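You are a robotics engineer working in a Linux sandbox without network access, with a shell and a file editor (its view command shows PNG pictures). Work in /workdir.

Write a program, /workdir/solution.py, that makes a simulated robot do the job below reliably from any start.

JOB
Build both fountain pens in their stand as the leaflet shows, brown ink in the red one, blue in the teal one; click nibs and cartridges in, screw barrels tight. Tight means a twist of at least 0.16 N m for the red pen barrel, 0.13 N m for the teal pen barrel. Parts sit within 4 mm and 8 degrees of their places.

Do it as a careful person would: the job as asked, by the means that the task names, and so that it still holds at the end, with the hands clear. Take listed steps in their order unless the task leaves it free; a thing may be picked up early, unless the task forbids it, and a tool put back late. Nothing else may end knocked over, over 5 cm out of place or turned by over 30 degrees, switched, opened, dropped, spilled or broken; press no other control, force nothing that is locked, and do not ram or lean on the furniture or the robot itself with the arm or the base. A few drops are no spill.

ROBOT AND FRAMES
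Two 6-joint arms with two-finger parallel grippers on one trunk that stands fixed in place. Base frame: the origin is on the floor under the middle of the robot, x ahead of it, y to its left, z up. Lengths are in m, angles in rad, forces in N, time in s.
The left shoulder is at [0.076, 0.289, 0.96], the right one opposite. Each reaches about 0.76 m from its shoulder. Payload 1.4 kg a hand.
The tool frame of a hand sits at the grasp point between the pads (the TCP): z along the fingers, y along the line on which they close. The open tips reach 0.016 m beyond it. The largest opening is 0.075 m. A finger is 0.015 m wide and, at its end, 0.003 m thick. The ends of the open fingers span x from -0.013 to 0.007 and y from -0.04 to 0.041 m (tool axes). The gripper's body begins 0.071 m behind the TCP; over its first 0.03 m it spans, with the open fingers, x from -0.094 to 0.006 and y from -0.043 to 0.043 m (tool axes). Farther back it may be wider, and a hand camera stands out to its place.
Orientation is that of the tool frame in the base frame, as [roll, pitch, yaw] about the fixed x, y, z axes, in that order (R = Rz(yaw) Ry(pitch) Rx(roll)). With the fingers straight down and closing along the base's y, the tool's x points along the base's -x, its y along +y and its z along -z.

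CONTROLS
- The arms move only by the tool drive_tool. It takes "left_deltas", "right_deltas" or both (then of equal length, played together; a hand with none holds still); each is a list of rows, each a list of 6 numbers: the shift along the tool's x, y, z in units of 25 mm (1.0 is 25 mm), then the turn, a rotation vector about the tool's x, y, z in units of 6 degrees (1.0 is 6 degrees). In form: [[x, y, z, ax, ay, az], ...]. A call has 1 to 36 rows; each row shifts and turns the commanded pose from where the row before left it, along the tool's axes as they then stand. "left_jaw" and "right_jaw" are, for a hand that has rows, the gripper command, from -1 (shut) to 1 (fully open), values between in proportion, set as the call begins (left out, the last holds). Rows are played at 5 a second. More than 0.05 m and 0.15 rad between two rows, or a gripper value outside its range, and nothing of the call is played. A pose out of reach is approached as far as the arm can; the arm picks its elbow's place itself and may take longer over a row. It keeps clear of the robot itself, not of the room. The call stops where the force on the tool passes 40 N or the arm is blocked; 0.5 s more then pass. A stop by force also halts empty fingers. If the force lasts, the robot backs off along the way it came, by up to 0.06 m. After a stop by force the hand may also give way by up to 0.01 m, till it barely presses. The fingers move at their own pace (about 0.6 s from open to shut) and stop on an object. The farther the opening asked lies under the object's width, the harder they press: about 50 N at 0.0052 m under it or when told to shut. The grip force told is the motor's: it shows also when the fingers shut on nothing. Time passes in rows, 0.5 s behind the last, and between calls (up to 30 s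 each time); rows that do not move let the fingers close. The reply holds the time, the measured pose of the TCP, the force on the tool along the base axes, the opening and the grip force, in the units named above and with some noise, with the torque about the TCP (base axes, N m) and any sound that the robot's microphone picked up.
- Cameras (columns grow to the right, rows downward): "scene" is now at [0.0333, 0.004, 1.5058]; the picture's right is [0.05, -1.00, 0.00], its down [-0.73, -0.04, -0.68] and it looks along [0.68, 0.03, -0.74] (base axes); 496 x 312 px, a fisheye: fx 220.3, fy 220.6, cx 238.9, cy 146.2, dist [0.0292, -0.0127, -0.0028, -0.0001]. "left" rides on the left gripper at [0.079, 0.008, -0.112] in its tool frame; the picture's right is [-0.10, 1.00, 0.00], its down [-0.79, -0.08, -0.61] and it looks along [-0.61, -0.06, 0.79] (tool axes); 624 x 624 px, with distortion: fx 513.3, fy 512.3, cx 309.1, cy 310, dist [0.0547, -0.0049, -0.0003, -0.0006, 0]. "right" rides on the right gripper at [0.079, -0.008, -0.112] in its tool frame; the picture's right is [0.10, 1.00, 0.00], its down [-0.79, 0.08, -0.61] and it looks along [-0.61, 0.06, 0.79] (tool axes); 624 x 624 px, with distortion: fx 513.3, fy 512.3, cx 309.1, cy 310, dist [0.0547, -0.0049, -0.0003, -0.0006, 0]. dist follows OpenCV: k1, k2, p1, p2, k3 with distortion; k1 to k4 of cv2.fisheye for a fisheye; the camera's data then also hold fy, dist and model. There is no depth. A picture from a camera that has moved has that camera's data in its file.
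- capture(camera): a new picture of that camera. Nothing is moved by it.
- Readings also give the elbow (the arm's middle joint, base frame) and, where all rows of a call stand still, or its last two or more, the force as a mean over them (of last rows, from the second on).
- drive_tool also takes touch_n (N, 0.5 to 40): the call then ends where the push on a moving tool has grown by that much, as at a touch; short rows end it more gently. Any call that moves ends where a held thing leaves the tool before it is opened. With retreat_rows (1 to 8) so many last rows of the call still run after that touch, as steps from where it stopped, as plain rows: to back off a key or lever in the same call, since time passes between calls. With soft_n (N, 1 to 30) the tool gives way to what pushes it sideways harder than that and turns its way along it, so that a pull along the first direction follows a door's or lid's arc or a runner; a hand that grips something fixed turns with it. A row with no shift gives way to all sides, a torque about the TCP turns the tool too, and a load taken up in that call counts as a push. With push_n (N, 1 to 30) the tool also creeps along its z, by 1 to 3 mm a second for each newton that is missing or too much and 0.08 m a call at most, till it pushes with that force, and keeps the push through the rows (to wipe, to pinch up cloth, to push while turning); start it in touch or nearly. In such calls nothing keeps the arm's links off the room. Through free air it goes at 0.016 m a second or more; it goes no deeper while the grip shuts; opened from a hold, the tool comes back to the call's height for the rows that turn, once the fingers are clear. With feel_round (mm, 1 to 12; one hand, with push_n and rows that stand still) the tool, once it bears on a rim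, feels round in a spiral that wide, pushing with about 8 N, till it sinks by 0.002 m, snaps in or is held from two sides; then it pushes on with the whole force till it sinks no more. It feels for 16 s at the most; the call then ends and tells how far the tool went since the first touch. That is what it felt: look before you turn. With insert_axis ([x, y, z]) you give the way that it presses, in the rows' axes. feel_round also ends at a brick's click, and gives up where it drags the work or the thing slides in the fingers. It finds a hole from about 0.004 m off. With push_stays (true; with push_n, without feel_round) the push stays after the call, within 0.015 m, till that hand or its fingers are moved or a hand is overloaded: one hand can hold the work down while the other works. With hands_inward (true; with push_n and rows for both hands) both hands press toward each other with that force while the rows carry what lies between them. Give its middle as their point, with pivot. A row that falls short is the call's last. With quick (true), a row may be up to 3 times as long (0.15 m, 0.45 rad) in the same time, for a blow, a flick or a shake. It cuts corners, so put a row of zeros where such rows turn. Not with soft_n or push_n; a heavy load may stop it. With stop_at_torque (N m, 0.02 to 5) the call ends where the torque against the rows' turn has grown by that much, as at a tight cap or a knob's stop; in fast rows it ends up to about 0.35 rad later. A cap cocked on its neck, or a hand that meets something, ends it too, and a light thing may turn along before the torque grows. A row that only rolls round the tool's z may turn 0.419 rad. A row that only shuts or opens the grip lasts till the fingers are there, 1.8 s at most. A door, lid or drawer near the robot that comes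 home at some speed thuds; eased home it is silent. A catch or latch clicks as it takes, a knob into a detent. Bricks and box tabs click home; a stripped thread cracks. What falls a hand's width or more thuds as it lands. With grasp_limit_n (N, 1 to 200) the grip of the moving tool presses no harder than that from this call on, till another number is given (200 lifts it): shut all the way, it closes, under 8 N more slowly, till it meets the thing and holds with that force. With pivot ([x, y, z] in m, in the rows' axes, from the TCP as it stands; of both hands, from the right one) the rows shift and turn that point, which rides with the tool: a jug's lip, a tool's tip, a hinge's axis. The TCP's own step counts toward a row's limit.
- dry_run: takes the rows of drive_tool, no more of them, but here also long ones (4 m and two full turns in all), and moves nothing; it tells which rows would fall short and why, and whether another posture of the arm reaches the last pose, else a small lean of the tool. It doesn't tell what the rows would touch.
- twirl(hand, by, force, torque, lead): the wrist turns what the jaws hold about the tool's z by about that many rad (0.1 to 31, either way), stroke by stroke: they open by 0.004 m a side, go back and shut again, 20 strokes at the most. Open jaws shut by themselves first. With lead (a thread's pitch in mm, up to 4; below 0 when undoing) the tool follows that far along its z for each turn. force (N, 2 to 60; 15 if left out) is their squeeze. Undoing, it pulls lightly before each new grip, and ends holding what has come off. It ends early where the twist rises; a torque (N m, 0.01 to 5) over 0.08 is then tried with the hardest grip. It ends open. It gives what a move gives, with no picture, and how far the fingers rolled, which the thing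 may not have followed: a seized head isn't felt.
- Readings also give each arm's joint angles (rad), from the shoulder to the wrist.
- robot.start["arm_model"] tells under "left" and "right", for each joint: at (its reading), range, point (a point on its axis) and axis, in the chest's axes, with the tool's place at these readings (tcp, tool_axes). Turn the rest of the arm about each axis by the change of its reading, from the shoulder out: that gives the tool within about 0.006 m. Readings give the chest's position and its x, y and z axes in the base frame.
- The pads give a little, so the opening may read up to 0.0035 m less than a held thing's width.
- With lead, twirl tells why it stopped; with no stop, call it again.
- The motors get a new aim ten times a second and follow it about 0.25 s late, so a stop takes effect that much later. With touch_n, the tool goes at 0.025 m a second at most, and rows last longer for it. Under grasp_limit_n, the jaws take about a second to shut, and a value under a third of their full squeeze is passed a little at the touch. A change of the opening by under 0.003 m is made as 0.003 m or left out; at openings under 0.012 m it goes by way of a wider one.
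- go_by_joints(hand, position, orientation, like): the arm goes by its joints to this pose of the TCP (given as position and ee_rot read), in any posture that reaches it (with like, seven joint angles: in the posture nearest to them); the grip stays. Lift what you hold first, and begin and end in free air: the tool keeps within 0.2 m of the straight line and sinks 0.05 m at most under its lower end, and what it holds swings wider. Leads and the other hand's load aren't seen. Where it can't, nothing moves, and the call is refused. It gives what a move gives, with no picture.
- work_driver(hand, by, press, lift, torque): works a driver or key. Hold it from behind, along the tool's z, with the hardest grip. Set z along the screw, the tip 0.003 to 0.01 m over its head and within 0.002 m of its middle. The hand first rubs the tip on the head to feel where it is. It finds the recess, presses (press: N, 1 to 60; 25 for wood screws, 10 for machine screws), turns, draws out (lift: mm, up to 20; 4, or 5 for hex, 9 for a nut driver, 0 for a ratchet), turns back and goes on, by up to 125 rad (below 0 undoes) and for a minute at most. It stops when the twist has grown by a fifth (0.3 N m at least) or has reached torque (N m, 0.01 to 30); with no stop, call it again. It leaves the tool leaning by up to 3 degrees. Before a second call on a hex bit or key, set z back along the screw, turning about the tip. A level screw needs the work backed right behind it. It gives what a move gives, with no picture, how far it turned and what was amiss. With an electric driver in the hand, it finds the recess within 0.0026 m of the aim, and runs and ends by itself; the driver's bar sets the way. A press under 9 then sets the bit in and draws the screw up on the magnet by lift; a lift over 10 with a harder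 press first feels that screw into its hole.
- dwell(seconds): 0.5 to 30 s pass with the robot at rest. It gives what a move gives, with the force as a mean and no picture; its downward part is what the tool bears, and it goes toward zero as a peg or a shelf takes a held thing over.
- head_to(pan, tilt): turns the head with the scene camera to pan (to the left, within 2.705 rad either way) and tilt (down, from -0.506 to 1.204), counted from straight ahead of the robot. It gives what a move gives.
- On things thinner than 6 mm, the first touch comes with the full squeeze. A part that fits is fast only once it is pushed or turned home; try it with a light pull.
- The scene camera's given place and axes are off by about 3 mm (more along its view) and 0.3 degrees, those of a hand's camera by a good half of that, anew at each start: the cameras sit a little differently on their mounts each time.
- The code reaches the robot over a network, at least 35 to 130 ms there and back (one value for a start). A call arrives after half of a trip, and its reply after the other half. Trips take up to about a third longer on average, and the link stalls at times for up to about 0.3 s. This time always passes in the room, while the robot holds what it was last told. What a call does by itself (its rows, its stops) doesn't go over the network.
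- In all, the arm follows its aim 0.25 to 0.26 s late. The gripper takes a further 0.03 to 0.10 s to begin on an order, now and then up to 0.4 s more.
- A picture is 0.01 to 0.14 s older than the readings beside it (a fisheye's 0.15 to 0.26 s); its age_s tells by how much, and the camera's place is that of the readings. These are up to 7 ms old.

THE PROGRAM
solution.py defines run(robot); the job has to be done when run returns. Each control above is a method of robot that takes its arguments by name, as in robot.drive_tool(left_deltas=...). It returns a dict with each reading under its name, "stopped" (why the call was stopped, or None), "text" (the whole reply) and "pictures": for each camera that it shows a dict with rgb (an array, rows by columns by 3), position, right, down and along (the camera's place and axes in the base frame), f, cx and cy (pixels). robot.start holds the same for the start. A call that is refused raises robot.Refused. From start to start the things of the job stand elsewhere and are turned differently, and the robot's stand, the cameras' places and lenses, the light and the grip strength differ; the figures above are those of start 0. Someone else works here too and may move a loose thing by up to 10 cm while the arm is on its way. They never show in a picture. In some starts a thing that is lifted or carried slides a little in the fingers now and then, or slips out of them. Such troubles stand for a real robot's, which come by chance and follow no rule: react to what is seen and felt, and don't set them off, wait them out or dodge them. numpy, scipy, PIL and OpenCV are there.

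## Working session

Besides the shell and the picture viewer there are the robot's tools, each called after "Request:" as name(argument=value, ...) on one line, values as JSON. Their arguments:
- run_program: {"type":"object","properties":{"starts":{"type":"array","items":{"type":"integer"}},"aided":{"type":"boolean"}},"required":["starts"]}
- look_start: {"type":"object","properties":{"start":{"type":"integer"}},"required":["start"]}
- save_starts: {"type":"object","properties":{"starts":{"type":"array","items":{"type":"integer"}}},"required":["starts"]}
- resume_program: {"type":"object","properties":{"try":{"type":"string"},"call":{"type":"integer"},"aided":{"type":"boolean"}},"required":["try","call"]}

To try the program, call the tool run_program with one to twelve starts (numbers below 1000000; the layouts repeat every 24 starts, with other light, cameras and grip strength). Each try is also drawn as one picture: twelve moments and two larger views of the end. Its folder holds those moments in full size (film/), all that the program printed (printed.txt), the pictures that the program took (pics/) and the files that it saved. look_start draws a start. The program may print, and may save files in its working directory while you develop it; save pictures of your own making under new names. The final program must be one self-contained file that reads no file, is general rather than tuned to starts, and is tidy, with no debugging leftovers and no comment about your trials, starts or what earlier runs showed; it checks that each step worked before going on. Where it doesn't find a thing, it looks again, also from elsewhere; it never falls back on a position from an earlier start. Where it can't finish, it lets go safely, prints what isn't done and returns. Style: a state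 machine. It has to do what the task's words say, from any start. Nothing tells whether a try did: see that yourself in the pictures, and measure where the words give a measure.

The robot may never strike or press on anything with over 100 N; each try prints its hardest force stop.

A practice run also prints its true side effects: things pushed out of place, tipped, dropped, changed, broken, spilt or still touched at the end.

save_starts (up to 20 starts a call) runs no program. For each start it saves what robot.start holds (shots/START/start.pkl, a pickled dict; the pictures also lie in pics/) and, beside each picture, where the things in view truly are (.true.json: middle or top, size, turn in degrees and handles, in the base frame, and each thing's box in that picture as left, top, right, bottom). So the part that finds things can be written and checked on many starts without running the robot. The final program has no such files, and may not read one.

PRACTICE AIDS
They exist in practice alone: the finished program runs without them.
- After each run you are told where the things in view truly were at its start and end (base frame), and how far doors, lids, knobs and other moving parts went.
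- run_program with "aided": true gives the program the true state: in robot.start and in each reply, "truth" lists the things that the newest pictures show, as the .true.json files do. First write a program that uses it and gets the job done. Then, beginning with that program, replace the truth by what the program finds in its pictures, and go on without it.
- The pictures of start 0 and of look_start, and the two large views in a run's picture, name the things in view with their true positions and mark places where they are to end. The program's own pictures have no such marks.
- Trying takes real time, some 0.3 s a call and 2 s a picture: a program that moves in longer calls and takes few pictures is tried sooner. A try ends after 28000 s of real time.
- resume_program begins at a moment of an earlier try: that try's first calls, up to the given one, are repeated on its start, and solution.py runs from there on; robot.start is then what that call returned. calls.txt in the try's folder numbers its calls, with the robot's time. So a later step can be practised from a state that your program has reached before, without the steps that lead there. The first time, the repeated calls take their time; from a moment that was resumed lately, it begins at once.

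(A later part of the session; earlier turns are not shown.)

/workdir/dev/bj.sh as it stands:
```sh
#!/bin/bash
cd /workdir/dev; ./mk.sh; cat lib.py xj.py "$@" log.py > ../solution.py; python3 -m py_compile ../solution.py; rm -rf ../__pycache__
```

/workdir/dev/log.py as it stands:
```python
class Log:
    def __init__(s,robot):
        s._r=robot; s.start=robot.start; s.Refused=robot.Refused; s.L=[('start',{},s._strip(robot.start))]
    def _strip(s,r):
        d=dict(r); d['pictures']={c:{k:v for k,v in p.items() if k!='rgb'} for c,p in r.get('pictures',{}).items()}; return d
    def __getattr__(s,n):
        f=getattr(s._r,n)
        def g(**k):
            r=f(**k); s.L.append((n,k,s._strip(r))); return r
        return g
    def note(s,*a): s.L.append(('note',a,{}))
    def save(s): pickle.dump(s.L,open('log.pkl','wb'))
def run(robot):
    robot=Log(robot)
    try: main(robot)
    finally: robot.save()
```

```bash
cd /workdir/dev; ./bj.sh; ls -la ../solution.py; cat src/d_world.py
```

```text
-rw-r--r-- 1 agent agent 122538 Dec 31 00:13 ../solution.py
# ---------------------------------------------------------------------------------------------
# The filter: where the things and the hands truly are
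# ---------------------------------------------------------------------------------------------

TABLE = 0.74
JOINT_PLAY = np.array([0.16, 0.12, 0.15, 0.25, 0.25, 0.35]) * DEG


class Thing:
    """A shape at a pose in its parent's frame: another thing, a hand, or the room (None)."""

    def __init__(self, name, shape, colour=None):
        self.name, self.shape, self.colour = name, shape, colour
        self.parent = self.local = self.slot = None
        self.pivot = np.zeros(3)


class ArmErrors:
    """Joint offsets, passing play, sag under gravity, backlash, and the camera's shift on its mount."""

    OFFSET, PLAY, SAG, LASH, MOUNT = slice(0, 6), slice(6, 12), slice(12, 18), slice(18, 24), slice(24, 27)
    SIGMA = np.r_[np.array([1.2, 1.2, 1.5, 2.5, 2.5, 2.5]) * DEG, JOINT_PLAY,
                  np.array([0.01, 1.5, 2.5, 5, 5, 5]) * DEG, np.full(6, 0.25 * DEG), np.full(3, 2.2 * MM)]

    def __init__(self, hand, mount, slot):
        self.hand, self.mount, self.slot = hand, mount, slot
        self.values = np.zeros(len(self.SIGMA))
        self.q = None
        self.lash = 0.0
        self.gap = 0.075
        self.mount_known = False

    def effect(self, q):
        """The matrix that turns the error values into errors of the joint angles."""
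        tool, points, axes = arm_chain(self.hand, q)
        lever = np.cross(axes, tool @ [-0.04, 0, -0.1] - points) @ -UP
        side = np.tanh(lever / 0.015)
        side[0] = self.lash
        return np.hstack([np.eye(6), np.eye(6), np.diag(lever), np.diag(side), np.zeros((6, 3))])

    def true_joints(self, q):
        return q + self.effect(q) @ self.values

    def read_joints(self, pose):
        """The joint readings at which the tool truly has this pose, or None."""
        true = inverse(self.hand, pose)
        if true is None:
            return None
        q = true - self.effect(true) @ self.values
        return true - self.effect(q) @ self.values


class Edges:
    """Edge samples: pixel positions, normals, the colours expected on both sides, and derivatives."""

    FIELDS = ("uv", "normal", "inner", "outer", "owner", "motion", "point")

    def __init__(self, **fields):
        self.__dict__.update(fields)

    def where(self, keep):
        return Edges(**{name: getattr(self, name)[keep] for name in self.FIELDS})

    def __len__(self):
        return len(self.uv)


class World:
    def __init__(self, mounts):
        n = len(ArmErrors.SIGMA)
        self.arms = {hand: ArmErrors(hand, mounts[hand], slice(i * n, (i + 1) * n)) for i, hand in enumerate(HANDS)}
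        self.cov = np.diag(np.tile(ArmErrors.SIGMA, 2) ** 2)
        self.things = []
        self.scenery = []
        self.random = np.random.default_rng(0)

    # Bookkeeping

    def put(self, thing, parent, local, turn, shift, pivot=0.0):
        """Sets a thing's pose afresh; its doubts are about the parent's axes, at a height on its own axis."""
        if thing.slot is None:
            thing.slot = slice(len(self.cov), len(self.cov) + 6)
            self.cov = np.pad(self.cov, (0, 6))
        if thing not in self.things:
            self.things.append(thing)
        thing.parent, thing.local, thing.pivot = parent, local, pivot * UP
        self.cov[thing.slot, :] = self.cov[:, thing.slot] = 0
        self.doubt(thing, turn, shift)

    def doubt(self, thing, turn, shift):
        self.cov[thing.slot, thing.slot] += np.diag(np.r_[turn * np.ones(3), shift * np.ones(3)] ** 2 + 1e-12)

    def hand_over(self, thing, parent, pivot=None):
        """Gives a thing another parent, keeping its pose and what is known about it."""
        pose, frame = self.pose(thing), self.pose(parent)
        twist = self.twist(thing) - self.twist(parent)
        if pivot is not None:
            thing.pivot = pivot * UP
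        change = np.eye(len(self.cov))
        change[thing.slot] = np.vstack([frame.R.T @ twist[:3],
                                        frame.R.T @ (twist[3:] - skew(pose @ thing.pivot) @ twist[:3])])
        self.cov = change @ self.cov @ change.T + 1e-14 * np.eye(len(self.cov))
        thing.parent, thing.local = parent, frame.inv() @ pose

    def constrain(self, thing, height, direction, value, sigma):
        """Tells the filter where a point of a thing's axis lies along a direction of its parent."""
        point = thing.local.along(height)
        h = np.zeros(len(self.cov))
        h[thing.slot] = np.r_[np.cross(point - thing.local @ thing.pivot, direction), direction]
        self.measure(h, value - point @ direction, sigma)

    def measure(self, h, surprise, sigma):
        gain = self.cov @ h / (h @ self.cov @ h + sigma ** 2)
        self.cov = self.cov - np.outer(gain, h @ self.cov)
        self.correct(gain * surprise)

    def forget(self, thing):
        if thing in self.things:
            self.things.remove(thing)
        thing.parent = thing.local = None

    def children(self, parent):
        return [thing for thing in self.things if thing.parent is parent]

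    def family(self, thing):
        return [thing] + [member for child in self.children(thing) for member in self.family(child)]

    def joints_read(self, hand, q):
        """Takes in new joint readings; the play is drawn anew as the joints travel."""
        arm = self.arms[hand]
        if arm.q is not None:
            travel = q - arm.q
            arm.lash = np.clip(arm.lash - travel[0] / (0.15 * DEG), -1, 1)
            self.shake(hand, np.abs(travel) / (6 * DEG) + norm(travel) / (40 * DEG))
        arm.q = q

    def shake(self, hand, amount):
        arm = self.arms[hand]
        keep = np.exp(-amount * np.ones(6))
        index = arm.slot.start + np.arange(6, 12)
        arm.values[arm.PLAY] *= keep
        self.cov[index, :] *= keep[:, None]
        self.cov[:, index] *= keep
        self.cov[index, index] += JOINT_PLAY ** 2 * (1 - keep ** 2)

    def correct(self, delta):
        for arm in self.arms.values():
            arm.values += delta[arm.slot]
        for thing in self.things:
            d = delta[thing.slot]
            thing.local = thing.local.turned(rot_vec(d[:3]), thing.local @ thing.pivot).shifted(d[3:])

    def snapshot(self):
        return ([arm.values.copy() for arm in self.arms.values()],
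                [(thing, thing.local) for thing in self.things], self.cov.copy())

    def restore(self, snapshot):
        values, locals_, cov = snapshot
        self.cov = np.pad(cov, (0, len(self.cov) - len(cov)))
        for arm, value in zip(self.arms.values(), values):
            arm.values = value.copy()
        for thing, local in locals_:
            thing.local = local

    # Poses, and how they change with the filter's values: rows of spin, then speed at the origin

    def tool(self, hand):
        arm = self.arms[hand]
        return forward(hand, arm.true_joints(arm.q))

    def pose(self, frame):
        if frame is None:
            return Pose()
        if isinstance(frame, str):
            return self.tool(frame)
        return self.pose(frame.parent) @ frame.local

    def twist(self, frame):
        if frame is None:
            return np.zeros((6, len(self.cov)))
        if isinstance(frame, str):
            arm = self.arms[frame]
            out = np.zeros((6, len(self.cov)))
            J = jacobian(frame, arm.true_joints(arm.q), np.zeros(3))
            out[:, arm.slot] = np.vstack([J[3:], J[:3]]) @ arm.effect(arm.q)
            return out
        out = self.twist(frame.parent)
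        R = self.pose(frame.parent).R
        out[:, frame.slot] = np.block([[R, np.zeros((3, 3))], [skew(self.pose(frame) @ frame.pivot) @ R, R]])
        return out

    def eye(self, view):
        """The true pose of a picture's camera."""
        if view.camera == "scene":
            return view.given
        arm = self.arms[view.camera]
        return self.tool(view.camera) @ arm.mount.shifted(arm.values[arm.MOUNT])

    def eye_twist(self, view):
        arm = self.arms[view.camera]
        out = self.twist(view.camera)
        out[3:, arm.slot][:, arm.MOUNT] = self.tool(view.camera).R
        return out

    def spread(self, frame, other, point):
        """Covariance of a point of one frame against another frame."""
        twist = self.twist(frame) - self.twist(other)
        J = twist[3:] - skew(point) @ twist[:3]
        return J @ self.cov @ J.T

    # Seeing

    def solids(self, camera, without=None):
        solids = [(thing.shape, self.pose(thing)) for thing in self.things] + self.scenery
        for hand, arm in self.arms.items():
            if hand != without:
                solids += hand_solids(self.tool(hand), arm.gap, with_camera=hand != camera)
        return solids

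    def sight_fingers(self, view):
        """Finds a hand camera's shift on its mount from the outline of the open fingers."""
        arm = self.arms[view.camera]
        if arm.mount_known or arm.gap < 0.05:
            return
        sides = np.diff(FINGER_OUTLINE, axis=0)
        points = np.vstack([FINGER_OUTLINE[:-1] + (i + 0.5) / 12 * sides for i in range(12)]) + arm.gap / 2 * EY
        ahead = points + 0.01 * np.tile(sides, (12, 1))
        points, ahead = (arm.mount.inv() @ np.vstack([p, p * [1, -1, 1]]) for p in (points, ahead))
        outward = unit(view.pixels(ahead) - view.pixels(points)) @ [[0, -1], [1, 0]]
        outward[len(outward) // 2:] *= -1
        brightness = np.log(view.image.sum(2) + 30)
        shift = np.zeros(3)
        for reach, step, count in ((2.5, 0.7, 7), (1.2, 0.25, 3), (0.8, 0.1, 3)):
            grid = np.array(list(itertools.product(range(-count, count + 1), repeat=3)))
            tries = shift + grid * step * MM * [1, 1, 2]
            uv = view.pixels(points - tries[:, None])
            contrast = np.tanh(bilinear(brightness, uv + reach * outward) - bilinear(brightness, uv - reach * outward))
            best = contrast.mean(1).argmax()
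            shift = tries[best]
        arm.mount_known = (contrast[best] > 0.08).reshape(2, -1).mean(1).min() > 0.7
        if arm.mount_known:
            for direction, value, sigma in zip(arm.mount.R.T, shift, (0.2, 0.3, 0.5)):
                h = np.zeros(len(self.cov))
                h[arm.slot][arm.MOUNT] = direction
                self.measure(h, value - direction @ arm.values[arm.MOUNT], sigma * MM)

    def edges(self, view, things):
        """The edges of these things that the picture should show."""
        eye, eye_twist = self.eye(view), self.eye_twist(view)
        parts = []
        for thing in things:
            pose = eye.inv() @ self.pose(thing)
            distance = norm(pose @ thing.shape.centre)
            points, tangents = thing.shape.edges(pose.inv().p, 2 * EDGE_REACH * distance / view.focal[0])
            parts.append((pose @ points, tangents @ pose.R.T, np.full(len(points), self.things.index(thing))))
        points, tangents, owner = (np.concatenate(column) for column in zip(*parts))
        uv = view.pixels(points)
        seen = view.inside(uv, 4) & (points[:, 2] > 0.03)
        points, tangents, owner, uv = points[seen], tangents[seen], owner[seen], uv[seen]
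        normal = unit(view.pixels(points + 1e-5 * tangents) - uv) @ [[0, 1], [-1, 0]]
        inner = outer = np.zeros(0, int)
        keep = np.zeros(0, bool)
        if len(uv):
            probes = uv + EDGE_REACH * np.array([-1, 1, -0.12, 0.12, -3, 3])[:, None, None] * normal
            found = cast_all(self.solids(view.camera), eye.p, view.rays(probes) @ eye.R.T)
            depth, colour, index = (a.reshape(6, -1) for a in found)
            own = (index[2:4] == owner) & (np.abs(depth[2:4] - norm(points)) < 2.5 * MM + 0.008 * norm(points))
            first = own[0] & ((depth[0] <= depth[1]) | ~own[1])
            inner, outer = np.where(first, colour[0], colour[1]), np.where(first, colour[1], colour[0])
            normal = np.where(first[:, None], normal, -normal)
            blocked = ((colour == HIDDEN) & (depth < norm(points) + 3 * MM)).any(0)
            keep = own.any(0) & ~blocked & (inner >= 0) & (inner != outer)
            keep &= (colour[0] == colour[2]) & (colour[1] == colour[3]) & (depth.min(0) > norm(points) - 0.03)
        slope = np.stack([view.pixels(points + 1e-6 * e) - uv for e in np.eye(3)], -1) / 1e-6 @ eye.R.T
        points = eye @ points
        motion = np.concatenate([np.cross(points[:, None], slope), slope], -1)
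        edges = Edges(uv=uv, normal=normal, inner=inner, outer=outer, owner=owner, motion=motion, point=points)
        edges = edges.where(keep)
        twists = {i: self.twist(self.things[i]) - eye_twist for i in np.unique(edges.owner)}
        motion = np.zeros((len(edges), 2, len(self.cov)))
        for i, twist in twists.items():
            motion[edges.owner == i] = edges.motion[edges.owner == i] @ twist
        edges.motion = motion
        return edges

    def doubt_in_pixels(self, edges):
        some = edges.motion[::max(1, len(edges) // 20)].reshape(-1, len(self.cov))
        return np.sqrt(((some @ self.cov) * some).sum(1).max())

    def search(self, view, edges):
        """The change of the filter's values, within their doubt, that best lays the edges on their colours."""
        edges = edges.where(slice(None, None, max(1, len(edges) // 160)))
        root = np.linalg.cholesky(self.cov + 1e-16 * np.eye(len(self.cov)))
        moves, sizes, ways = np.linalg.svd(edges.motion.reshape(-1, len(root)) @ root, full_matrices=False)
        k = int(np.clip((sizes / np.sqrt(len(edges)) > 0.7).sum(), 2, 7))
        moves = moves[:, :k] * sizes[:k]
        mean, cov = np.zeros(k), 1.8 * np.eye(k)
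        for turn in range(11):
            tries = self.random.multivariate_normal(mean, cov, 1200 if turn == 0 else 300)
            wander = np.sqrt(((moves @ cov) * moves).sum(1).mean())
            blur = 8 if wander > 25 else 4 if wander > 8 else 2 if wander > 3 else 1
            uv = edges.uv + (tries @ moves.T).reshape(len(tries), -1, 2)
            score = (view.edge_score(edges, uv, max(EDGE_REACH, 1.2 * blur), blur) * view.inside(uv, 0)).mean(1)
            best = tries[np.argsort(0.002 * (tries ** 2).sum(1) - score)[:20]]
            mean, cov = best.mean(0), 0.75 * np.cov(best.T) + 0.25 * cov
        return root @ ways[:k].T @ mean

    def refine(self, view, things, delta, widths):
        """Iterated Kalman update on the things' edges, begun `delta` away from the prior."""
        self.correct(delta)
        n = len(self.cov)
        root = np.linalg.cholesky(self.cov + 1e-16 * np.eye(n))
        normal_matrix = None
        for width in widths:
            edges = self.edges(view, things)
            if len(edges) < 6:
                break
            shift, found = view.find_edges(edges, width)
            owners, group, counts = np.unique(edges.owner, return_inverse=True, return_counts=True)
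            H = np.einsum("ik,ikj->ij", edges.normal, edges.motion)
            # Besides, each thing's edges may be a little too wide, and shifted, in each picture.
            member = np.eye(len(owners))[group]
            A = np.hstack([H @ root, 0.3 * member, 0.1 * member * edges.normal[:, :1], 0.1 * member * edges.normal[:, 1:]])
            target = shift + H @ delta
            precision = found / (0.45 ** 2 * np.maximum(1, counts[group] / 50))
            miss = shift
            for _ in range(4):
                weight = precision / (1 + (miss / max(0.6, width / 4)) ** 2) ** 2
                normal_matrix = A.T @ (A * weight[:, None]) + np.eye(A.shape[1])
                solution = np.linalg.solve(normal_matrix, A.T @ (weight * target))
                miss = target - A @ solution
            self.correct(root @ solution[:n] - delta)
            delta = root @ solution[:n]
        if normal_matrix is None:
            return self.cov
        return root @ np.linalg.inv(normal_matrix)[:n, :n] @ root.T

    def agreement(self, view, things):
        """For each thing: how many of its edge samples should show, and what share of them does."""
        edges = self.edges(view, things)
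        shift, found = view.find_edges(edges, 2.0) if len(edges) else (np.zeros(0), np.zeros(0, bool))
        good = found & (np.abs(shift) < 1.3)
        result = {}
        for thing in things:
            these = edges.owner == self.things.index(thing)
            result[thing] = (int(these.sum()), float(good[these].mean()) if these.any() else 0.0)
        return result

    def observe(self, view):
        """Fits all things to a hand's picture. Gives, for each that should show, whether it does."""
        before = self.snapshot()
        prior = self.cov
        counts = np.bincount(self.edges(view, self.things).owner, minlength=len(self.things))
        order = sorted(self.things, key=lambda thing: -counts[self.things.index(thing)])
        accepted, seen = [], {}
        for thing in order:
            if counts[self.things.index(thing)] < 8:
                continue
            edges = self.edges(view, [thing])
            if len(edges) < 14:
                continue
            seen[thing] = self.fit(view, thing, edges)
            if seen[thing]:
                accepted.append(thing)
        if accepted:
            delta = self.change_since(before)
            self.restore(before)
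            self.cov = prior
            self.cov = self.refine(view, accepted, delta, (2.5, 2))
        return seen

    def fit(self, view, thing, edges):
        """Fits one thing: first where it is expected, then by a search within its doubt."""
        start = self.snapshot()
        doubt = self.doubt_in_pixels(edges)
        best = (0.0, None)
        for attempt in range(3):
            if attempt == 0 and doubt > 12:
                continue
            delta = self.search(view, edges) if attempt else np.zeros(len(self.cov))
            self.cov = self.refine(view, [thing], delta, (6, 4, 2.5) if doubt > 1.5 else (3, 2))
            count, share = self.agreement(view, [thing])[thing]
            share *= min(1, count / (0.6 * len(edges)))
            if share > best[0]:
                best = (share, self.snapshot())
            self.restore(start)
            if share > 0.72 or doubt < 2:
                break
        thing.share = best[0]
        if best[0] < 0.5:
            return False
        self.restore(best[1])
        return True

    def refit(self, view, thing):
        edges = self.edges(view, [thing])
        return len(edges) >= 14 and self.fit(view, thing, edges)

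    def adopt(self, view, thing, pose, turn, shift):
        """Takes in a thing that was just spotted at about this pose; False if its edges don't bear that out."""
        start = self.snapshot()
        self.put(thing, None, pose, turn, shift, thing.shape.centre[2])
        self.cov = self.refine(view, [thing], np.zeros(len(self.cov)), (9, 6, 4, 2.5))
        count, thing.share = self.agreement(view, [thing])[thing]
        if count >= 10 and thing.share > 0.35:
            return True
        self.forget(thing)
        self.restore(start)
        return False

    def change_since(self, snapshot):
        delta = np.zeros(len(self.cov))
        for arm, value in zip(self.arms.values(), snapshot[0]):
            delta[arm.slot] = arm.values - value
        for thing, local in snapshot[1]:
            delta[thing.slot] = np.r_[vec_of(thing.local.R @ local.R.T), thing.local @ thing.pivot - local @ thing.pivot]
        return delta
```

Request:
run_program(starts=[21,2,0,14], aided=true)

```text
start 21: the program ran to its end; ended at 407 s after 234 calls; force stops 0; side effects: none; picture: runs/020_start21/film.png
truly, at the start (base frame, m): pen stand middle [0.444, 0.015, 0.756], turned -98.0 degrees; teal desk pen cap middle [0.442, -0.204, 0.794], turned -2.0 degrees; red nib section middle [0.424, -0.118, 0.748], turned 139.0 degrees; brown ink cartridge middle [0.392, -0.203, 0.793], turned -2.0 degrees; red pen barrel middle [0.523, 0.227, 0.823], turned -2.0 degrees; blue ink cartridge middle [0.423, 0.231, 0.793], turned -2.0 degrees; teal pen barrel middle [0.492, -0.206, 0.823], turned -2.0 degrees; pen part holder middle [0.417, -0.203, 0.772], turned -2.0 degrees; pen part holder middle [0.448, 0.23, 0.772], turned -2.0 degrees;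 pen leaflet middle [0.647, -0.041, 0.873], turned -96.0 degrees
truly, at the end (base frame, m): pen stand middle [0.444, 0.015, 0.756], turned -98.0 degrees; red desk pen cap middle [0.451, 0.059, 0.778], turned -4.0 degrees; teal desk pen cap middle [0.438, -0.029, 0.778], turned 4.0 degrees; red nib section middle [0.451, 0.059, 0.8], turned -131.0 degrees; brown ink cartridge middle [0.392, -0.203, 0.793], turned -2.0 degrees; red pen barrel middle [0.523, 0.227, 0.823], turned -2.0 degrees; teal nib section middle [0.437, -0.029, 0.801], turned 124.0 degrees; teal pen barrel middle [0.492, -0.206, 0.823], turned -2.0 degrees; pen part holder middle [0.417, -0.204, 0.772], turned -2.0 degrees; pen part holder middle [0.448, 0.23, 0.772], turned -2.0 degrees; pen leaflet middle [0.647, -0.041, 0.873], turned -96.0 degrees
271 cpu 20
  look 51 r d [-0.6 -0.1  0.1] sta:91 teacap:35 blucar:100 redbar:100
teal nib section: it is not where it was
== recover teal nib section  call 164 t 289 cpu 21
== survey teal nib section  call 168 t 295 cpu 21
== pick teal nib section  call 171 t 304 cpu 22
  look 52 r d [-1.2 -1.  -0.3] teacap:67 sta:85 blucar:100 redbar:100
teal nib section: it is not where it was
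== recover teal nib section  call 174 t 313 cpu 23
== survey teal nib section  call 178 t 319 cpu 23
== pick teal nib section  call 181 t 327 cpu 23
  look 53 l d [-1.1  0.5 -0.5] sta:52
  look 54 l d [0.1 1.7 0.4] teanib:75
  look 55 l d [ 0.1  1.7 -0.2] teanib:68
  look 56 l d [-0.4  1.4  0.1] teanib:83 sta:47
== insert teal nib section  call 198 t 355 cpu 25
  look 57 l d [-2.5 -0.  -3. ] teabar:93 teanib:74 teacap:64 hol:100
  look 58 r d [-0.3 -1.3  0.3] sta:94 teacap:56 redcap:87 rednib:74 teanib:90
  look 59 l d [0.6 0.1 0.7] teabar:100 teanib:71 teacap:41 hol:90
  look 60 r d [-1.1 -0.6  0.2] sta:96 teacap:58 teanib:65 rednib:74 redcap:92
  look 61 l d [-1.3 -0.4 -0.8] teabar:98 teanib:68 teacap:74 hol:92
  look 62 r d [-1.6 -0.5 -0.3] sta:96 teacap:53 teanib:81 rednib:84 redcap:96
  look 63 r d [-1.6 -0.6 -0.2] sta:96 teacap:12 teanib:80 redcap:91
lowered [-1.36 -4.38 17.75]
  look 64 l d [-0.5  1.  -2. ] teabar:97 teanib:70 teacap:71 hol:91
  look 65 r d [-1.4 -0.7 -0.4] sta:94 teacap:48 teanib:66 rednib:84 redcap:92
  look 66 r d [-1.3 -0.3 -0.3] sta:94 teacap:25 teanib:84 redcap:92
lowered [-1.84 -3.66 17.93]
  look 67 l d [-1.2  0.2 -1.1] teabar:97 teanib:68 teacap:65 hol:73
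  look 68 r d [-1.4 -0.5 -0.5] sta:96 teacap:45 rednib:67 teanib:53 redcap:92
  look 69 r d [-1.3 -0.5 -0. ] sta:96 teacap:47 teanib:76
lowered [-0.39 -1.23  9.99]
== check teal nib section  call 232 t 407 cpu 30
  look 70 l d [-1.2 -1.2 -2.1] teacap:72 teanib:80 rednib:43 teabar:93 sta:74 redcap:59
  look 71 r d [-1.3 -0.9 -0.5] sta:94 redbar:82 teanib:44 redcap:85 rednib:71 teacap:70
check teal nib section [0.   0.23 0.87]
== press teal nib section  call 234 t 407 cpu 31
Traceback (most recent call last):
  File "solution.py", line 2526, in main
    try: job.run()
         ~~~~~~~^^
  File "solution.py", line 2017, in run
    state = state()
  File "solution.py", line 2497, in g
    r=f()
  File "solution.py", line 2166, in press
    grip = grips[part.troubles % min(3, len(grips))]
           ~~~~~^^^^^^^^^^^^^^^^^^^^^^^^^^^^^^^^^^^^
TypeError: list indices must be integers or slices, not float

start 2: the program ran to its end; ended at 963 s after 421 calls; force stops 0; side effects: none; picture: runs/020_start2/film.png
truly, at the start (base frame, m): pen stand middle [0.428, -0.063, 0.756], turned 155.0 degrees; red desk pen cap middle [0.488, 0.201, 0.794], turned -8.0 degrees; teal desk pen cap middle [0.472, -0.218, 0.794], turned -4.0 degrees; brown ink cartridge middle [0.422, -0.214, 0.793], turned -4.0 degrees; red pen barrel middle [0.538, 0.194, 0.823], turned -8.0 degrees; teal nib section middle [0.479, 0.107, 0.748], turned -48.0 degrees; blue ink cartridge middle [0.439, 0.208, 0.793], turned -8.0 degrees; teal pen barrel middle [0.521, -0.222, 0.823], turned -4.0 degrees; pen part holder middle [0.447, -0.216, 0.772], turned -4.0 degrees; pen part holder middle [0.463, 0.205, 0.772], turned -8.0 degrees
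truly, at the end (base frame, m): pen stand middle [0.428, -0.063, 0.756], turned 155.0 degrees; red desk pen cap middle [0.469, -0.082, 0.778], turned -11.0 degrees; teal desk pen cap middle [0.387, -0.044, 0.778], turned -33.0 degrees; red nib section middle [0.469, -0.082, 0.8], turned -166.0 degrees; red pen barrel middle [0.469, -0.082, 0.86], turned -117.0 degrees; teal pen barrel middle [0.522, -0.222, 0.823], turned -4.0 degrees; pen part holder middle [0.447, -0.216, 0.772], turned -4.0 degrees; pen part holder middle [0.464, 0.205, 0.772], turned -8.0 degrees
ll 356 t 744 cpu 56
== check red barrel  call 360 t 758 cpu 56
  look 89 r d [-2.3  1.5  0.6] redbar:78 teacap:97 hol:97 teanib:75 sta:100 redcap:70 rednib:100 blucar:100
check red barrel [ 0.45 -0.33  3.43]
== hold red barrel  call 362 t 765 cpu 57
plan left -36.0 70.0 0.046 80.0 80.0 0.062 59.99999999999999
  look 90 l d [1.7 0.5 2.7] sta:75 redbar:43 teacap:13
  look 91 l d [0.1 0.5 3.2] sta:56 redbar:2 teacap:26
red barrel: the red cap is not to be seen before the fingers
== recover red barrel  call 368 t 788 cpu 59
== survey red barrel  call 371 t 792 cpu 59
== check red barrel  call 375 t 807 cpu 60
  look 92 r d [-1.8  1.3  0.3] redbar:77 teacap:97 hol:100 teanib:72 sta:100 rednib:90 blucar:100 redcap:80
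check red barrel [ 0.45 -0.32  3.44]
== hold red barrel  call 377 t 814 cpu 61
plan left -36.0 70.0 0.058 80.0 80.0 0.062 100.0
red barrel: the left arm finds no free way
== recover red barrel  call 378 t 821 cpu 62
== survey red barrel  call 380 t 823 cpu 62
== check red barrel  call 382 t 824 cpu 62
  look 93 r d [-2.   1.3 -0.1] redbar:78 teacap:97 hol:100 teanib:69 sta:100 redcap:75 rednib:100 blucar:100
check red barrel [ 0.45 -0.31  3.45]
== hold red barrel  call 384 t 831 cpu 63
plan left -36.0 70.0 0.058 80.0 80.0 0.062 100.0
  look 94 l d [ 1.8 -0.7  1.9] sta:30 redbar:15 teacap:30
red barrel: the stand is not where it was
== recover red barrel  call 388 t 852 cpu 65
== survey red barrel  call 391 t 856 cpu 65
== check red barrel  call 395 t 871 cpu 66
  look 95 r d [-1.7  1.5  0.1] redbar:78 teacap:100 hol:97 teanib:77 sta:100 redcap:66 rednib:86 blucar:100
check red barrel [ 0.45 -0.31  3.44]
== hold red barrel  call 397 t 878 cpu 67
plan left -36.0 70.0 0.046 80.0 70.0 0.062 50.0
  look 96 l d [-1.3  0.7 -2. ] sta:93 redbar:44 teacap:58
red barrel: the left arm does not reach that far
== recover red barrel  call 401 t 899 cpu 68
== survey red barrel  call 404 t 903 cpu 68
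== check red barrel  call 408 t 917 cpu 69
  look 97 r d [-1.8  1.4  0. ] redbar:78 teacap:97 hol:100 teanib:75 sta:100 redcap:60 rednib:95 blucar:100
check red barrel [ 0.46 -0.29  3.44]
== hold red barrel  call 410 t 924 cpu 70
plan left -36.0 70.0 0.046 80.0 70.0 0.062 50.0
  look 98 l d [-0.9  1.4 -1.9] sta:87 redbar:46 teacap:38
red barrel: the left arm does not reach that far
== recover red barrel  call 414 t 945 cpu 71
== survey red barrel  call 417 t 948 cpu 71
== finish   call 421 t 963 cpu 72
Not done: red barrel, teal nib section, blue cartridge, teal barrel

start 0: the program ran to its end; ended at 247 s after 141 calls; force stops 0; side effects: none; picture: runs/020_start0/film.png
truly, at the start (base frame, m): pen stand middle [0.574, 0.016, 0.756], turned -91.0 degrees; teal desk pen cap middle [0.527, -0.167, 0.794], turned -11.0 degrees; red nib section middle [0.477, -0.022, 0.748], turned -153.0 degrees; brown ink cartridge middle [0.478, -0.157, 0.793], turned -11.0 degrees; teal nib section middle [0.395, 0.001, 0.748], turned 10.0 degrees; blue ink cartridge middle [0.427, 0.225, 0.793], turned -23.0 degrees; teal pen barrel middle [0.576, -0.176, 0.823], turned -11.0 degrees; pen part holder middle [0.502, -0.162, 0.772], turned -11.0 degrees; pen part holder middle [0.45, 0.215, 0.772], turned -23.0 degrees; pen leaflet middle [0.724, 0.05, 0.873], turned -90.0 degrees
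truly, at the end (base frame, m): pen stand middle [0.574, 0.016, 0.756], turned -90.0 degrees; red desk pen cap middle [0.574, 0.061, 0.778], turned -23.0 degrees; teal desk pen cap middle [0.573, -0.029, 0.778], turned -9.0 degrees; red nib section middle [0.574, 0.061, 0.801], turned -130.0 degrees; brown ink cartridge middle [0.478, -0.157, 0.793], turned -11.0 degrees; red pen barrel middle [0.519, 0.186, 0.823], turned -23.0 degrees; teal nib section middle [0.395, 0.001, 0.748], turned 10.0 degrees; teal pen barrel middle [0.576, -0.176, 0.823], turned -11.0 degrees; pen part holder middle [0.45, 0.215, 0.772], turned -23.0 degrees; pen leaflet middle [0.724, 0.05, 0.873], turned -90.0 degrees; pen part holder middle [0.502, -0.162, 0.772], turned -11.0 degrees
redcap:92 rednib:55 teacap:86 hol:100
  look 22 r d [-0.8  0.8  0.2] sta:90 teacap:81 redcap:55
  look 23 l d [-0.4 -0.  -0.4] sta:99 redcap:92 rednib:57 teacap:91 hol:100
  look 24 l d [-0.5 -0.3 -0.2] sta:97 redcap:92 rednib:57 hol:100
lowered [ 0.15  1.12 11.27]
== check teal cap  call 73 t 129 cpu 10
  look 25 l d [-0.5  0.  -0.4] sta:100 redcap:90 teacap:95 rednib:60 hol:100
  look 26 r d [-0.3  0.1 -2. ] sta:98 teacap:88 redcap:86
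check teal cap [0.13 0.02 0.49]
The teal cap is in.
== pick red nib section  call 75 t 129 cpu 10
  look 27 r d [ 1.2 -1.4 -0.8] sta:100
  look 28 r d [-2.1  0.7  2.7] rednib:77 sta:76
  look 29 r d [-0.7  0.7  1. ] rednib:73
  look 30 r d [-0.1 -2.  -2.2] rednib:75 sta:96 teanib:60
== insert red nib section  call 94 t 166 cpu 12
== lay red nib section  call 94 t 166 cpu 12
  look 31 r d [ 0.2 -3.3  0.2] rednib:74 teanib:68
  look 32 r d [-1.1 -0.5 -0.3] teanib:70
== pick red nib section  call 105 t 186 cpu 13
  look 33 r d [-0.3 -0.6  0.4] teanib:73
  look 34 r d [-0.9 -1.3 -0.5] rednib:70 teanib:72
  look 35 r d [-0.7 -1.1 -0.7] rednib:68 teanib:62
  look 36 r d [-0.6  0.4  0. ] teanib:75 rednib:80
== insert red nib section  call 119 t 212 cpu 15
  look 37 r d [-0.1 -2.  -0.8] rednib:76 redcap:57
  look 38 l d [ 1.  -0.3  1.1] redbar:78 sta:84 redcap:72 teacap:82 hol:100 teabar:100 rednib:21
  look 39 r d [-1.4  0.7  0.6] redcap:62 rednib:55
  look 40 l d [ 0.1 -0.1 -0.6] redbar:74 sta:83 redcap:80 rednib:16 teacap:78 teabar:100 hol:100
  look 41 r d [-1.  -0.6 -0.2] redcap:67 rednib:73
  look 42 l d [-0.   0.  -0.5] redbar:77 sta:88 redcap:76 rednib:20 teacap:85 hol:100 teabar:100 hol:100
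  look 43 l d [-0.  -0.  -0.4] redbar:78 sta:83 redcap:68 rednib:7 hol:100 brocar:94
lowered [-1.06 -1.73  8.09]
== check red nib section  call 139 t 246 cpu 17
  look 44 l d [-0.1 -0.3 -0.7] redbar:78 sta:77 rednib:74 redcap:92 teacap:95 hol:100
  look 45 r d [-1.6 -0.  -2.5] sta:58 redcap:75 rednib:66 redbar:85 teacap:64
check red nib section [-0.29 -0.11  0.49]
== press red nib section  call 141 t 246 cpu 18
Traceback (most recent call last):
  File "solution.py", line 2526, in main
    try: job.run()
         ~~~~~~~^^
  File "solution.py", line 2017, in run
    state = state()
  File "solution.py", line 2497, in g
    r=f()
  File "solution.py", line 2166, in press
    grip = grips[part.troubles % min(3, len(grips))]
           ~~~~~^^^^^^^^^^^^^^^^^^^^^^^^^^^^^^^^^^^^
TypeError: list indices must be integers or slices, not float

start 14: the program ran to its end; ended at 661 s after 346 calls; force stops 1, the hardest at 43 N; side effects: pen teal section is still touched; picture: runs/020_start14/film.png
truly, at the start (base frame, m): pen stand middle [0.36, 0.112, 0.756], turned 174.0 degrees; red desk pen cap middle [0.377, 0.221, 0.794], turned -11.0 degrees; teal desk pen cap middle [0.437, -0.176, 0.794], turned -11.0 degrees; red nib section middle [0.394, -0.065, 0.748], turned -73.0 degrees; brown ink cartridge middle [0.388, -0.166, 0.793], turned -11.0 degrees; red pen barrel middle [0.426, 0.211, 0.823], turned -11.0 degrees; teal nib section middle [0.487, 0.305, 0.748], turned -7.0 degrees; blue ink cartridge middle [0.328, 0.23, 0.793], turned -11.0 degrees; teal pen barrel middle [0.486, -0.186, 0.823], turned -11.0 degrees; pen part holder middle [0.352, 0.225, 0.772], turned -11.0 degrees; pen part holder middle [0.412, -0.171, 0.772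], turned -11.0 degrees; pen leaflet middle [0.626, 0.06, 0.873], turned -91.0 degrees
truly, at the end (base frame, m): pen stand middle [0.36, 0.112, 0.756], turned 174.0 degrees; red desk pen cap middle [0.405, 0.107, 0.778], turned -13.0 degrees; teal desk pen cap middle [0.315, 0.116, 0.778], turned -12.0 degrees; red pen barrel middle [0.431, 0.216, 0.823], turned -10.0 degrees; teal nib section middle [0.31, 0.232, 0.944], turned -126.0 degrees; blue ink cartridge middle [0.336, 0.236, 0.795], turned 4.0 degrees; teal pen barrel middle [0.486, -0.185, 0.823], turned -11.0 degrees; pen part holder middle [0.357, 0.229, 0.772], turned -10.0 degrees; pen leaflet middle [0.626, 0.06, 0.873], turned -91.0 degrees; pen part holder middle [0.412, -0.171, 0.772], turned -11.0 degrees
p:86 teacap:70 blucar:96
  look 62 r d [ 0.1 -0.  -1.4] sta:94 redbar:95 redcap:84 teanib:67 teacap:67 hol:96 blucar:100
  look 63 r d [-0.1  0.  -1.3] sta:98 redbar:94 redcap:89 teanib:72 teacap:63 hol:96 blucar:100
lowered [  4.15 -10.55  56.65]
teal nib section: it does not find its way in
== recover teal nib section  call 274 t 562 cpu 37
== survey teal nib section  call 279 t 569 cpu 37
teal nib section: the stand, the holders and the leaflet are not all to be seen
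== recover teal nib section  call 293 t 591 cpu 40
== survey teal nib section  call 296 t 596 cpu 40
teal nib section: the stand, the holders and the leaflet are not all to be seen
== recover teal nib section  call 308 t 611 cpu 43
== survey teal nib section  call 311 t 618 cpu 43
teal nib section: the stand, the holders and the leaflet are not all to be seen
== recover teal nib section  call 323 t 631 cpu 46
== survey teal nib section  call 326 t 637 cpu 46
teal nib section: the stand, the holders and the leaflet are not all to be seen
== recover teal nib section  call 338 t 650 cpu 49
teal nib section: the left arm was stopped (stopped in row 6 (left hand): the force on the tool passed its limit at 43 N (the readings are from after the stop); the commanded pose is now the measured one)
== recover teal nib section  call 340 t 653 cpu 49
== survey teal nib section  call 343 t 657 cpu 49
Traceback (most recent call last):
  File "solution.py", line 2526, in main
    try: job.run()
         ~~~~~~~^^
  File "solution.py", line 2017, in run
    state = state()
  File "solution.py", line 2497, in g
    r=f()
  File "solution.py", line 2031, in survey
    self.rig.park(hand)
    ~~~~~~~~~~~~~^^^^^^
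  File "solution.py", line 1188, in park
    self.take(self.robot.go_by_joints(hand=hand, position=aim.p.tolist(), like=self.reply[hand + "_joint angles"],
              ~~~~~~~~~~~~~~~~~~~~~~~^^^^^^^^^^^^^^^^^^^^^^^^^^^^^^^^^^^^^^^^^^^^^^^^^^^^^^^^^^^^^^^^^^^^^^^^^^^^^
  File "solution.py", line 2539, in g
    r=f(**k); s.L.append((n,k,s._strip(r))); return r
Refused: it found no way there; nothing moved
```

```bash
cd /workdir/runs; cut -c1-170 020_start21/printed.txt | head -130
```

```text
== survey   call 0 t 0 cpu 0
    stand [440.02  14.75 740.  ] 81
    holder [ 414.18 -203.65  740.  ] -1
    holder [444.71 229.58 740.  ] -2
    peg [ 489.16 -205.48  786.  ] -1
    peg [519.66 226.83 786.  ] -2
    red cap [469.69 228.66 764.  ] -2
    brown cartridge [ 389.19 -203.04  774.  ] -1
    red barrel [519.66 226.83 786.  ] -2
    teal cap [ 439.18 -204.26  764.  ] -1
    blue cartridge [419.73 230.49 774.  ] -2
    teal barrel [ 489.16 -205.48  786.  ] -1
    red nib section [444.17 -88.9  747.8 ] -130
    teal nib section [308.55  73.84 747.8 ] 15
== pick red cap  call 6 t 10 cpu 1
  look 1 l d [-7.4 -1.1 -3.9] redcap:83 redbar:89 hol:100 blucar:100
  look 2 l d [-0.3  0.2 -0. ] redcap:73 redbar:88 hol:100 blucar:97
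  look 3 l d [-0.8 -0.7  0.2] redcap:63 hol:100 blucar:98 redbar:94
  look 4 l d [-0.8  0.1 -1.7] redcap:79 hol:100 redbar:68
== insert red cap  call 18 t 29 cpu 3
  look 5 l d [ 1.5  1.5 -0.5] sta:95 redcap:66
  look 6 r d [3.1 2.3 5.1] sta:97 teanib:93 redcap:93 redbar:100 blucar:100
  look 7 l d [1.2 0.8 0.2] sta:96 redcap:59
  look 8 r d [-0.9 -1.8 -0.3] sta:97 teanib:86 redcap:86 blucar:100
  look 9 l d [0.7 1.1 0.4] sta:97 redcap:63
  look 10 r d [-1.2 -1.7 -0.5] sta:97 teanib:91 redcap:88 blucar:100
  look 11 r d [-1.6 -0.8 -0.3] sta:94 teanib:84 blucar:100
lowered [-1.67  1.58  4.  ]
== check red cap  call 34 t 53 cpu 5
  look 12 l d [ 0.7  0.5 -1.6] sta:94 redcap:88
  look 13 r d [-1.7 -0.8 -0.4] sta:96 redbar:86 teanib:82 redcap:81 blucar:100
check red cap [-0.35  0.29  0.92]
The red cap is in.
== pick teal cap  call 36 t 53 cpu 5
  look 14 r d [-2.   1.1  0.1] teacap:85 teabar:76 hol:100 rednib:76 brocar:97
  look 15 r d [ 0.8 -0.1 -1.9] teacap:87 teabar:71 rednib:47 hol:100 brocar:97
  look 16 r d [ 0.9  0.7 -1.8] teacap:81 rednib:71 hol:100 brocar:94 teabar:86
  look 17 r d [ 0.   0.  -0.6] teacap:75 hol:100 teabar:68 brocar:94 rednib:87
== insert teal cap  call 51 t 78 cpu 8
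  look 18 r d [-2.4  2.9 -2. ] sta:98 teacap:77 redcap:80
  look 19 l d [-0.5  1.1 -0.3] sta:98 redcap:55 teanib:57 teacap:65 teabar:95 brocar:44
  look 20 r d [-1.3  3.3 -0. ] sta:96 teacap:81 redcap:81
  look 21 l d [-0.3 -0.2  0.6] sta:98 redcap:52 teanib:61 teacap:90 brocar:50
  look 22 r d [-0.7  0.5 -1.1] sta:93 teacap:85 redcap:71
  look 23 l d [-0.8 -0.3 -0.1] sta:98 redcap:46 teanib:62 teacap:87 brocar:61
  look 24 l d [-0.6 -0.2  0. ] sta:97 redcap:46 teanib:60 brocar:50
lowered [-0.01 -0.75  3.39]
== check teal cap  call 73 t 116 cpu 10
  look 25 l d [-0.6  0.1 -0.1] sta:96 redcap:48 teabar:91 teanib:52 teacap:74 brocar:50
  look 26 r d [-0.6  1.5 -1.4] sta:98 teacap:73 redcap:77 rednib:94
check teal cap [ 0.13 -0.25 -1.16]
The teal cap is in.
== pick red nib section  call 75 t 116 cpu 10
  look 27 r d [-1.3 -0.7  0.2] hol:100 brocar:98 teanib:64 sta:93
  look 28 r d [-0.8  0.7 -0.3] sta:100
  look 29 r d [-1.  -1.3  0.1] rednib:67
  look 30 r d [-0.9 -0.4 -0.4] rednib:67 hol:85
  look 31 r d [ 0.3  0.7 -0.1] rednib:81 hol:100
== insert red nib section  call 91 t 148 cpu 12
  look 32 r d [-1.4 -0.8 -0.8] redbar:96 rednib:68 redcap:70 hol:100
  look 33 l d [-0.5  0.4 -0.2] sta:97 redcap:60 teacap:68 rednib:61 teabar:100 brocar:70
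  look 34 r d [-0.8 -0.9  0.8] redbar:98 rednib:56 redcap:64 hol:100
  look 35 l d [-0.5 -0.4  0.2] sta:98 redcap:63 teacap:58 rednib:60 teabar:100 brocar:88
  look 36 r d [-1.3 -1.4 -1.1] redbar:100 rednib:52 redcap:53 hol:96
  look 37 l d [-0.4 -0.1  0. ] sta:98 redcap:72 teacap:61 rednib:60 teabar:100 brocar:82
  look 38 l d [-0.5 -0.1  0.2] sta:98 redcap:51 teacap:84 rednib:70
lowered [-2.53 -0.21  8.25]
== check red nib section  call 110 t 185 cpu 15
  look 39 l d [-0.6 -0.2 -0.1] sta:98 rednib:72 teacap:58 redcap:83
  look 40 r d [-2.1 -1.6  0.7] redcap:85 sta:46 rednib:76 redbar:20 teacap:50 blucar:100
check red nib section [ 0.21 -0.04  0.3 ]
== press red nib section  call 112 t 185 cpu 15
  look 41 l d [-0.2  1.   1.2] sta:95 rednib:21 teacap:53 redcap:87
  look 42 l d [-0.7  0.9  1.2] sta:100 rednib:58 teacap:74 redcap:100
  look 43 l d [ 0.2  1.8 -0.3] sta:100 rednib:75 redcap:100 teacap:78
press 5 [ 2.3 -1.3  8.9] 
press 9 [-1.2  0.9 11. ] 
press 13 [-1.2  0.1 15.1] 
press 16 [ 1.5 -1.1 18.9] snap
== check red nib section  call 134 t 228 cpu 17
  look 44 l d [-0.8 -0.3 -1.3] sta:99 rednib:68 teacap:88
check red nib section [ 0.06 -0.24 -0.77]
The red nib section is in.
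== pick teal nib section  call 135 t 228 cpu 17
  look 45 l d [-1.   1.7 -2.2] sta:88 teacap:73 blucar:90
  look 46 l d [ 1.2  1.1 -0.4] teanib:89 sta:86
  look 47 l d [ 0.9 -0.4 -0.5] teanib:85 sta:83
  look 48 l d [ 0.   0.1 -1.2] teanib:85 sta:92
== insert teal nib section  call 149 t 249 cpu 18
== lay teal nib section  call 149 t 249 cpu 18
  look 49 l d [-1.   2.4 -0.9] teanib:88 sta:53
  look 50 l d [-0.5  1.3  0.1] 
== pick teal nib section  call 160 t 271 cpu 20
  look 51 r d [-0.6 -0.1  0.1] sta:91 teacap:35 blucar:100 redbar:100
teal nib section: it is not where it was
== recover teal nib section  call 164 t 289 cpu 21
== survey teal nib section  call 168 t 295 cpu 21
== pick teal nib section  call 171 t 304 cpu 22
  look 52 r d [-1.2 -1.  -0.3] teacap:67 sta:85 blucar:100 redbar:100
teal nib section: it is not where it was
== recover teal nib section  call 174 t 313 cpu 23
== survey teal nib section  call 178 t 319 cpu 23
== pick teal nib section  call 181 t 327 cpu 23
  look 53 l d [-1.1  0.5 -0.5] sta:52
  look 54 l d [0.1 1.7 0.4] teanib:75
  look 55 l d [ 0.1  1.7 -0.2] teanib:68
  look 56 l d [-0.4  1.4  0.1] teanib:83 sta:47
== insert teal nib section  call 198 t 355 cpu 25
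  look 57 l d [-2.5 -0.  -3. ] teabar:93 teanib:74 teacap:64 hol:100
  look 58 r d [-0.3 -1.3  0.3] sta:94 teacap:56 redcap:87 rednib:74 teanib:90
  look 59 l d [0.6 0.1 0.7] teabar:100 teanib:71 teacap:41 hol:90
  look 60 r d [-1.1 -0.6  0.2] sta:96 teacap:58 teanib:65 rednib:74 redcap:92
  look 61 l d [-1.3 -0.4 -0.8] teabar:98 teanib:68 teacap:74 hol:92
  look 62 r d [-1.6 -0.5 -0.3] sta:96 teacap:53 teanib:81 rednib:84 redcap:96
  look 63 r d [-1.6 -0.6 -0.2] sta:96 teacap:12 teanib:80 redcap:91
lowered [-1.36 -4.38 17.75]
  look 64 l d [-0.5  1.  -2. ] teabar:97 teanib:70 teacap:71 hol:91
  look 65 r d [-1.4 -0.7 -0.4] sta:94 teacap:48 teanib:66 rednib:84 redcap:92
  look 66 r d [-1.3 -0.3 -0.3] sta:94 teacap:25 teanib:84 redcap:92
lowered [-1.84 -3.66 17.93]
  look 67 l d [-1.2  0.2 -1.1] teabar:97 teanib:68 teacap:65 hol:73
  look 68 r d [-1.4 -0.5 -0.5] sta:96 teacap:45 rednib:67 teanib:53 redcap:92
  look 69 r d [-1.3 -0.5 -0. ] sta:96 teacap:47 teanib:76
lowered [-0.39 -1.23  9.99]
== check teal nib section  call 232 t 407 cpu 30
  look 70 l d [-1.2 -1.2 -2.1] teacap:72 teanib:80 rednib:43 teabar:93 sta:74 redcap:59
  look 71 r d [-1.3 -0.9 -0.5] sta:94 redbar:82 teanib:44 redcap:85 rednib:71 teacap:70
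check teal nib section [0.   0.23 0.87]
== press teal nib section  call 234 t 407 cpu 31
Traceback (most recent call last):
```

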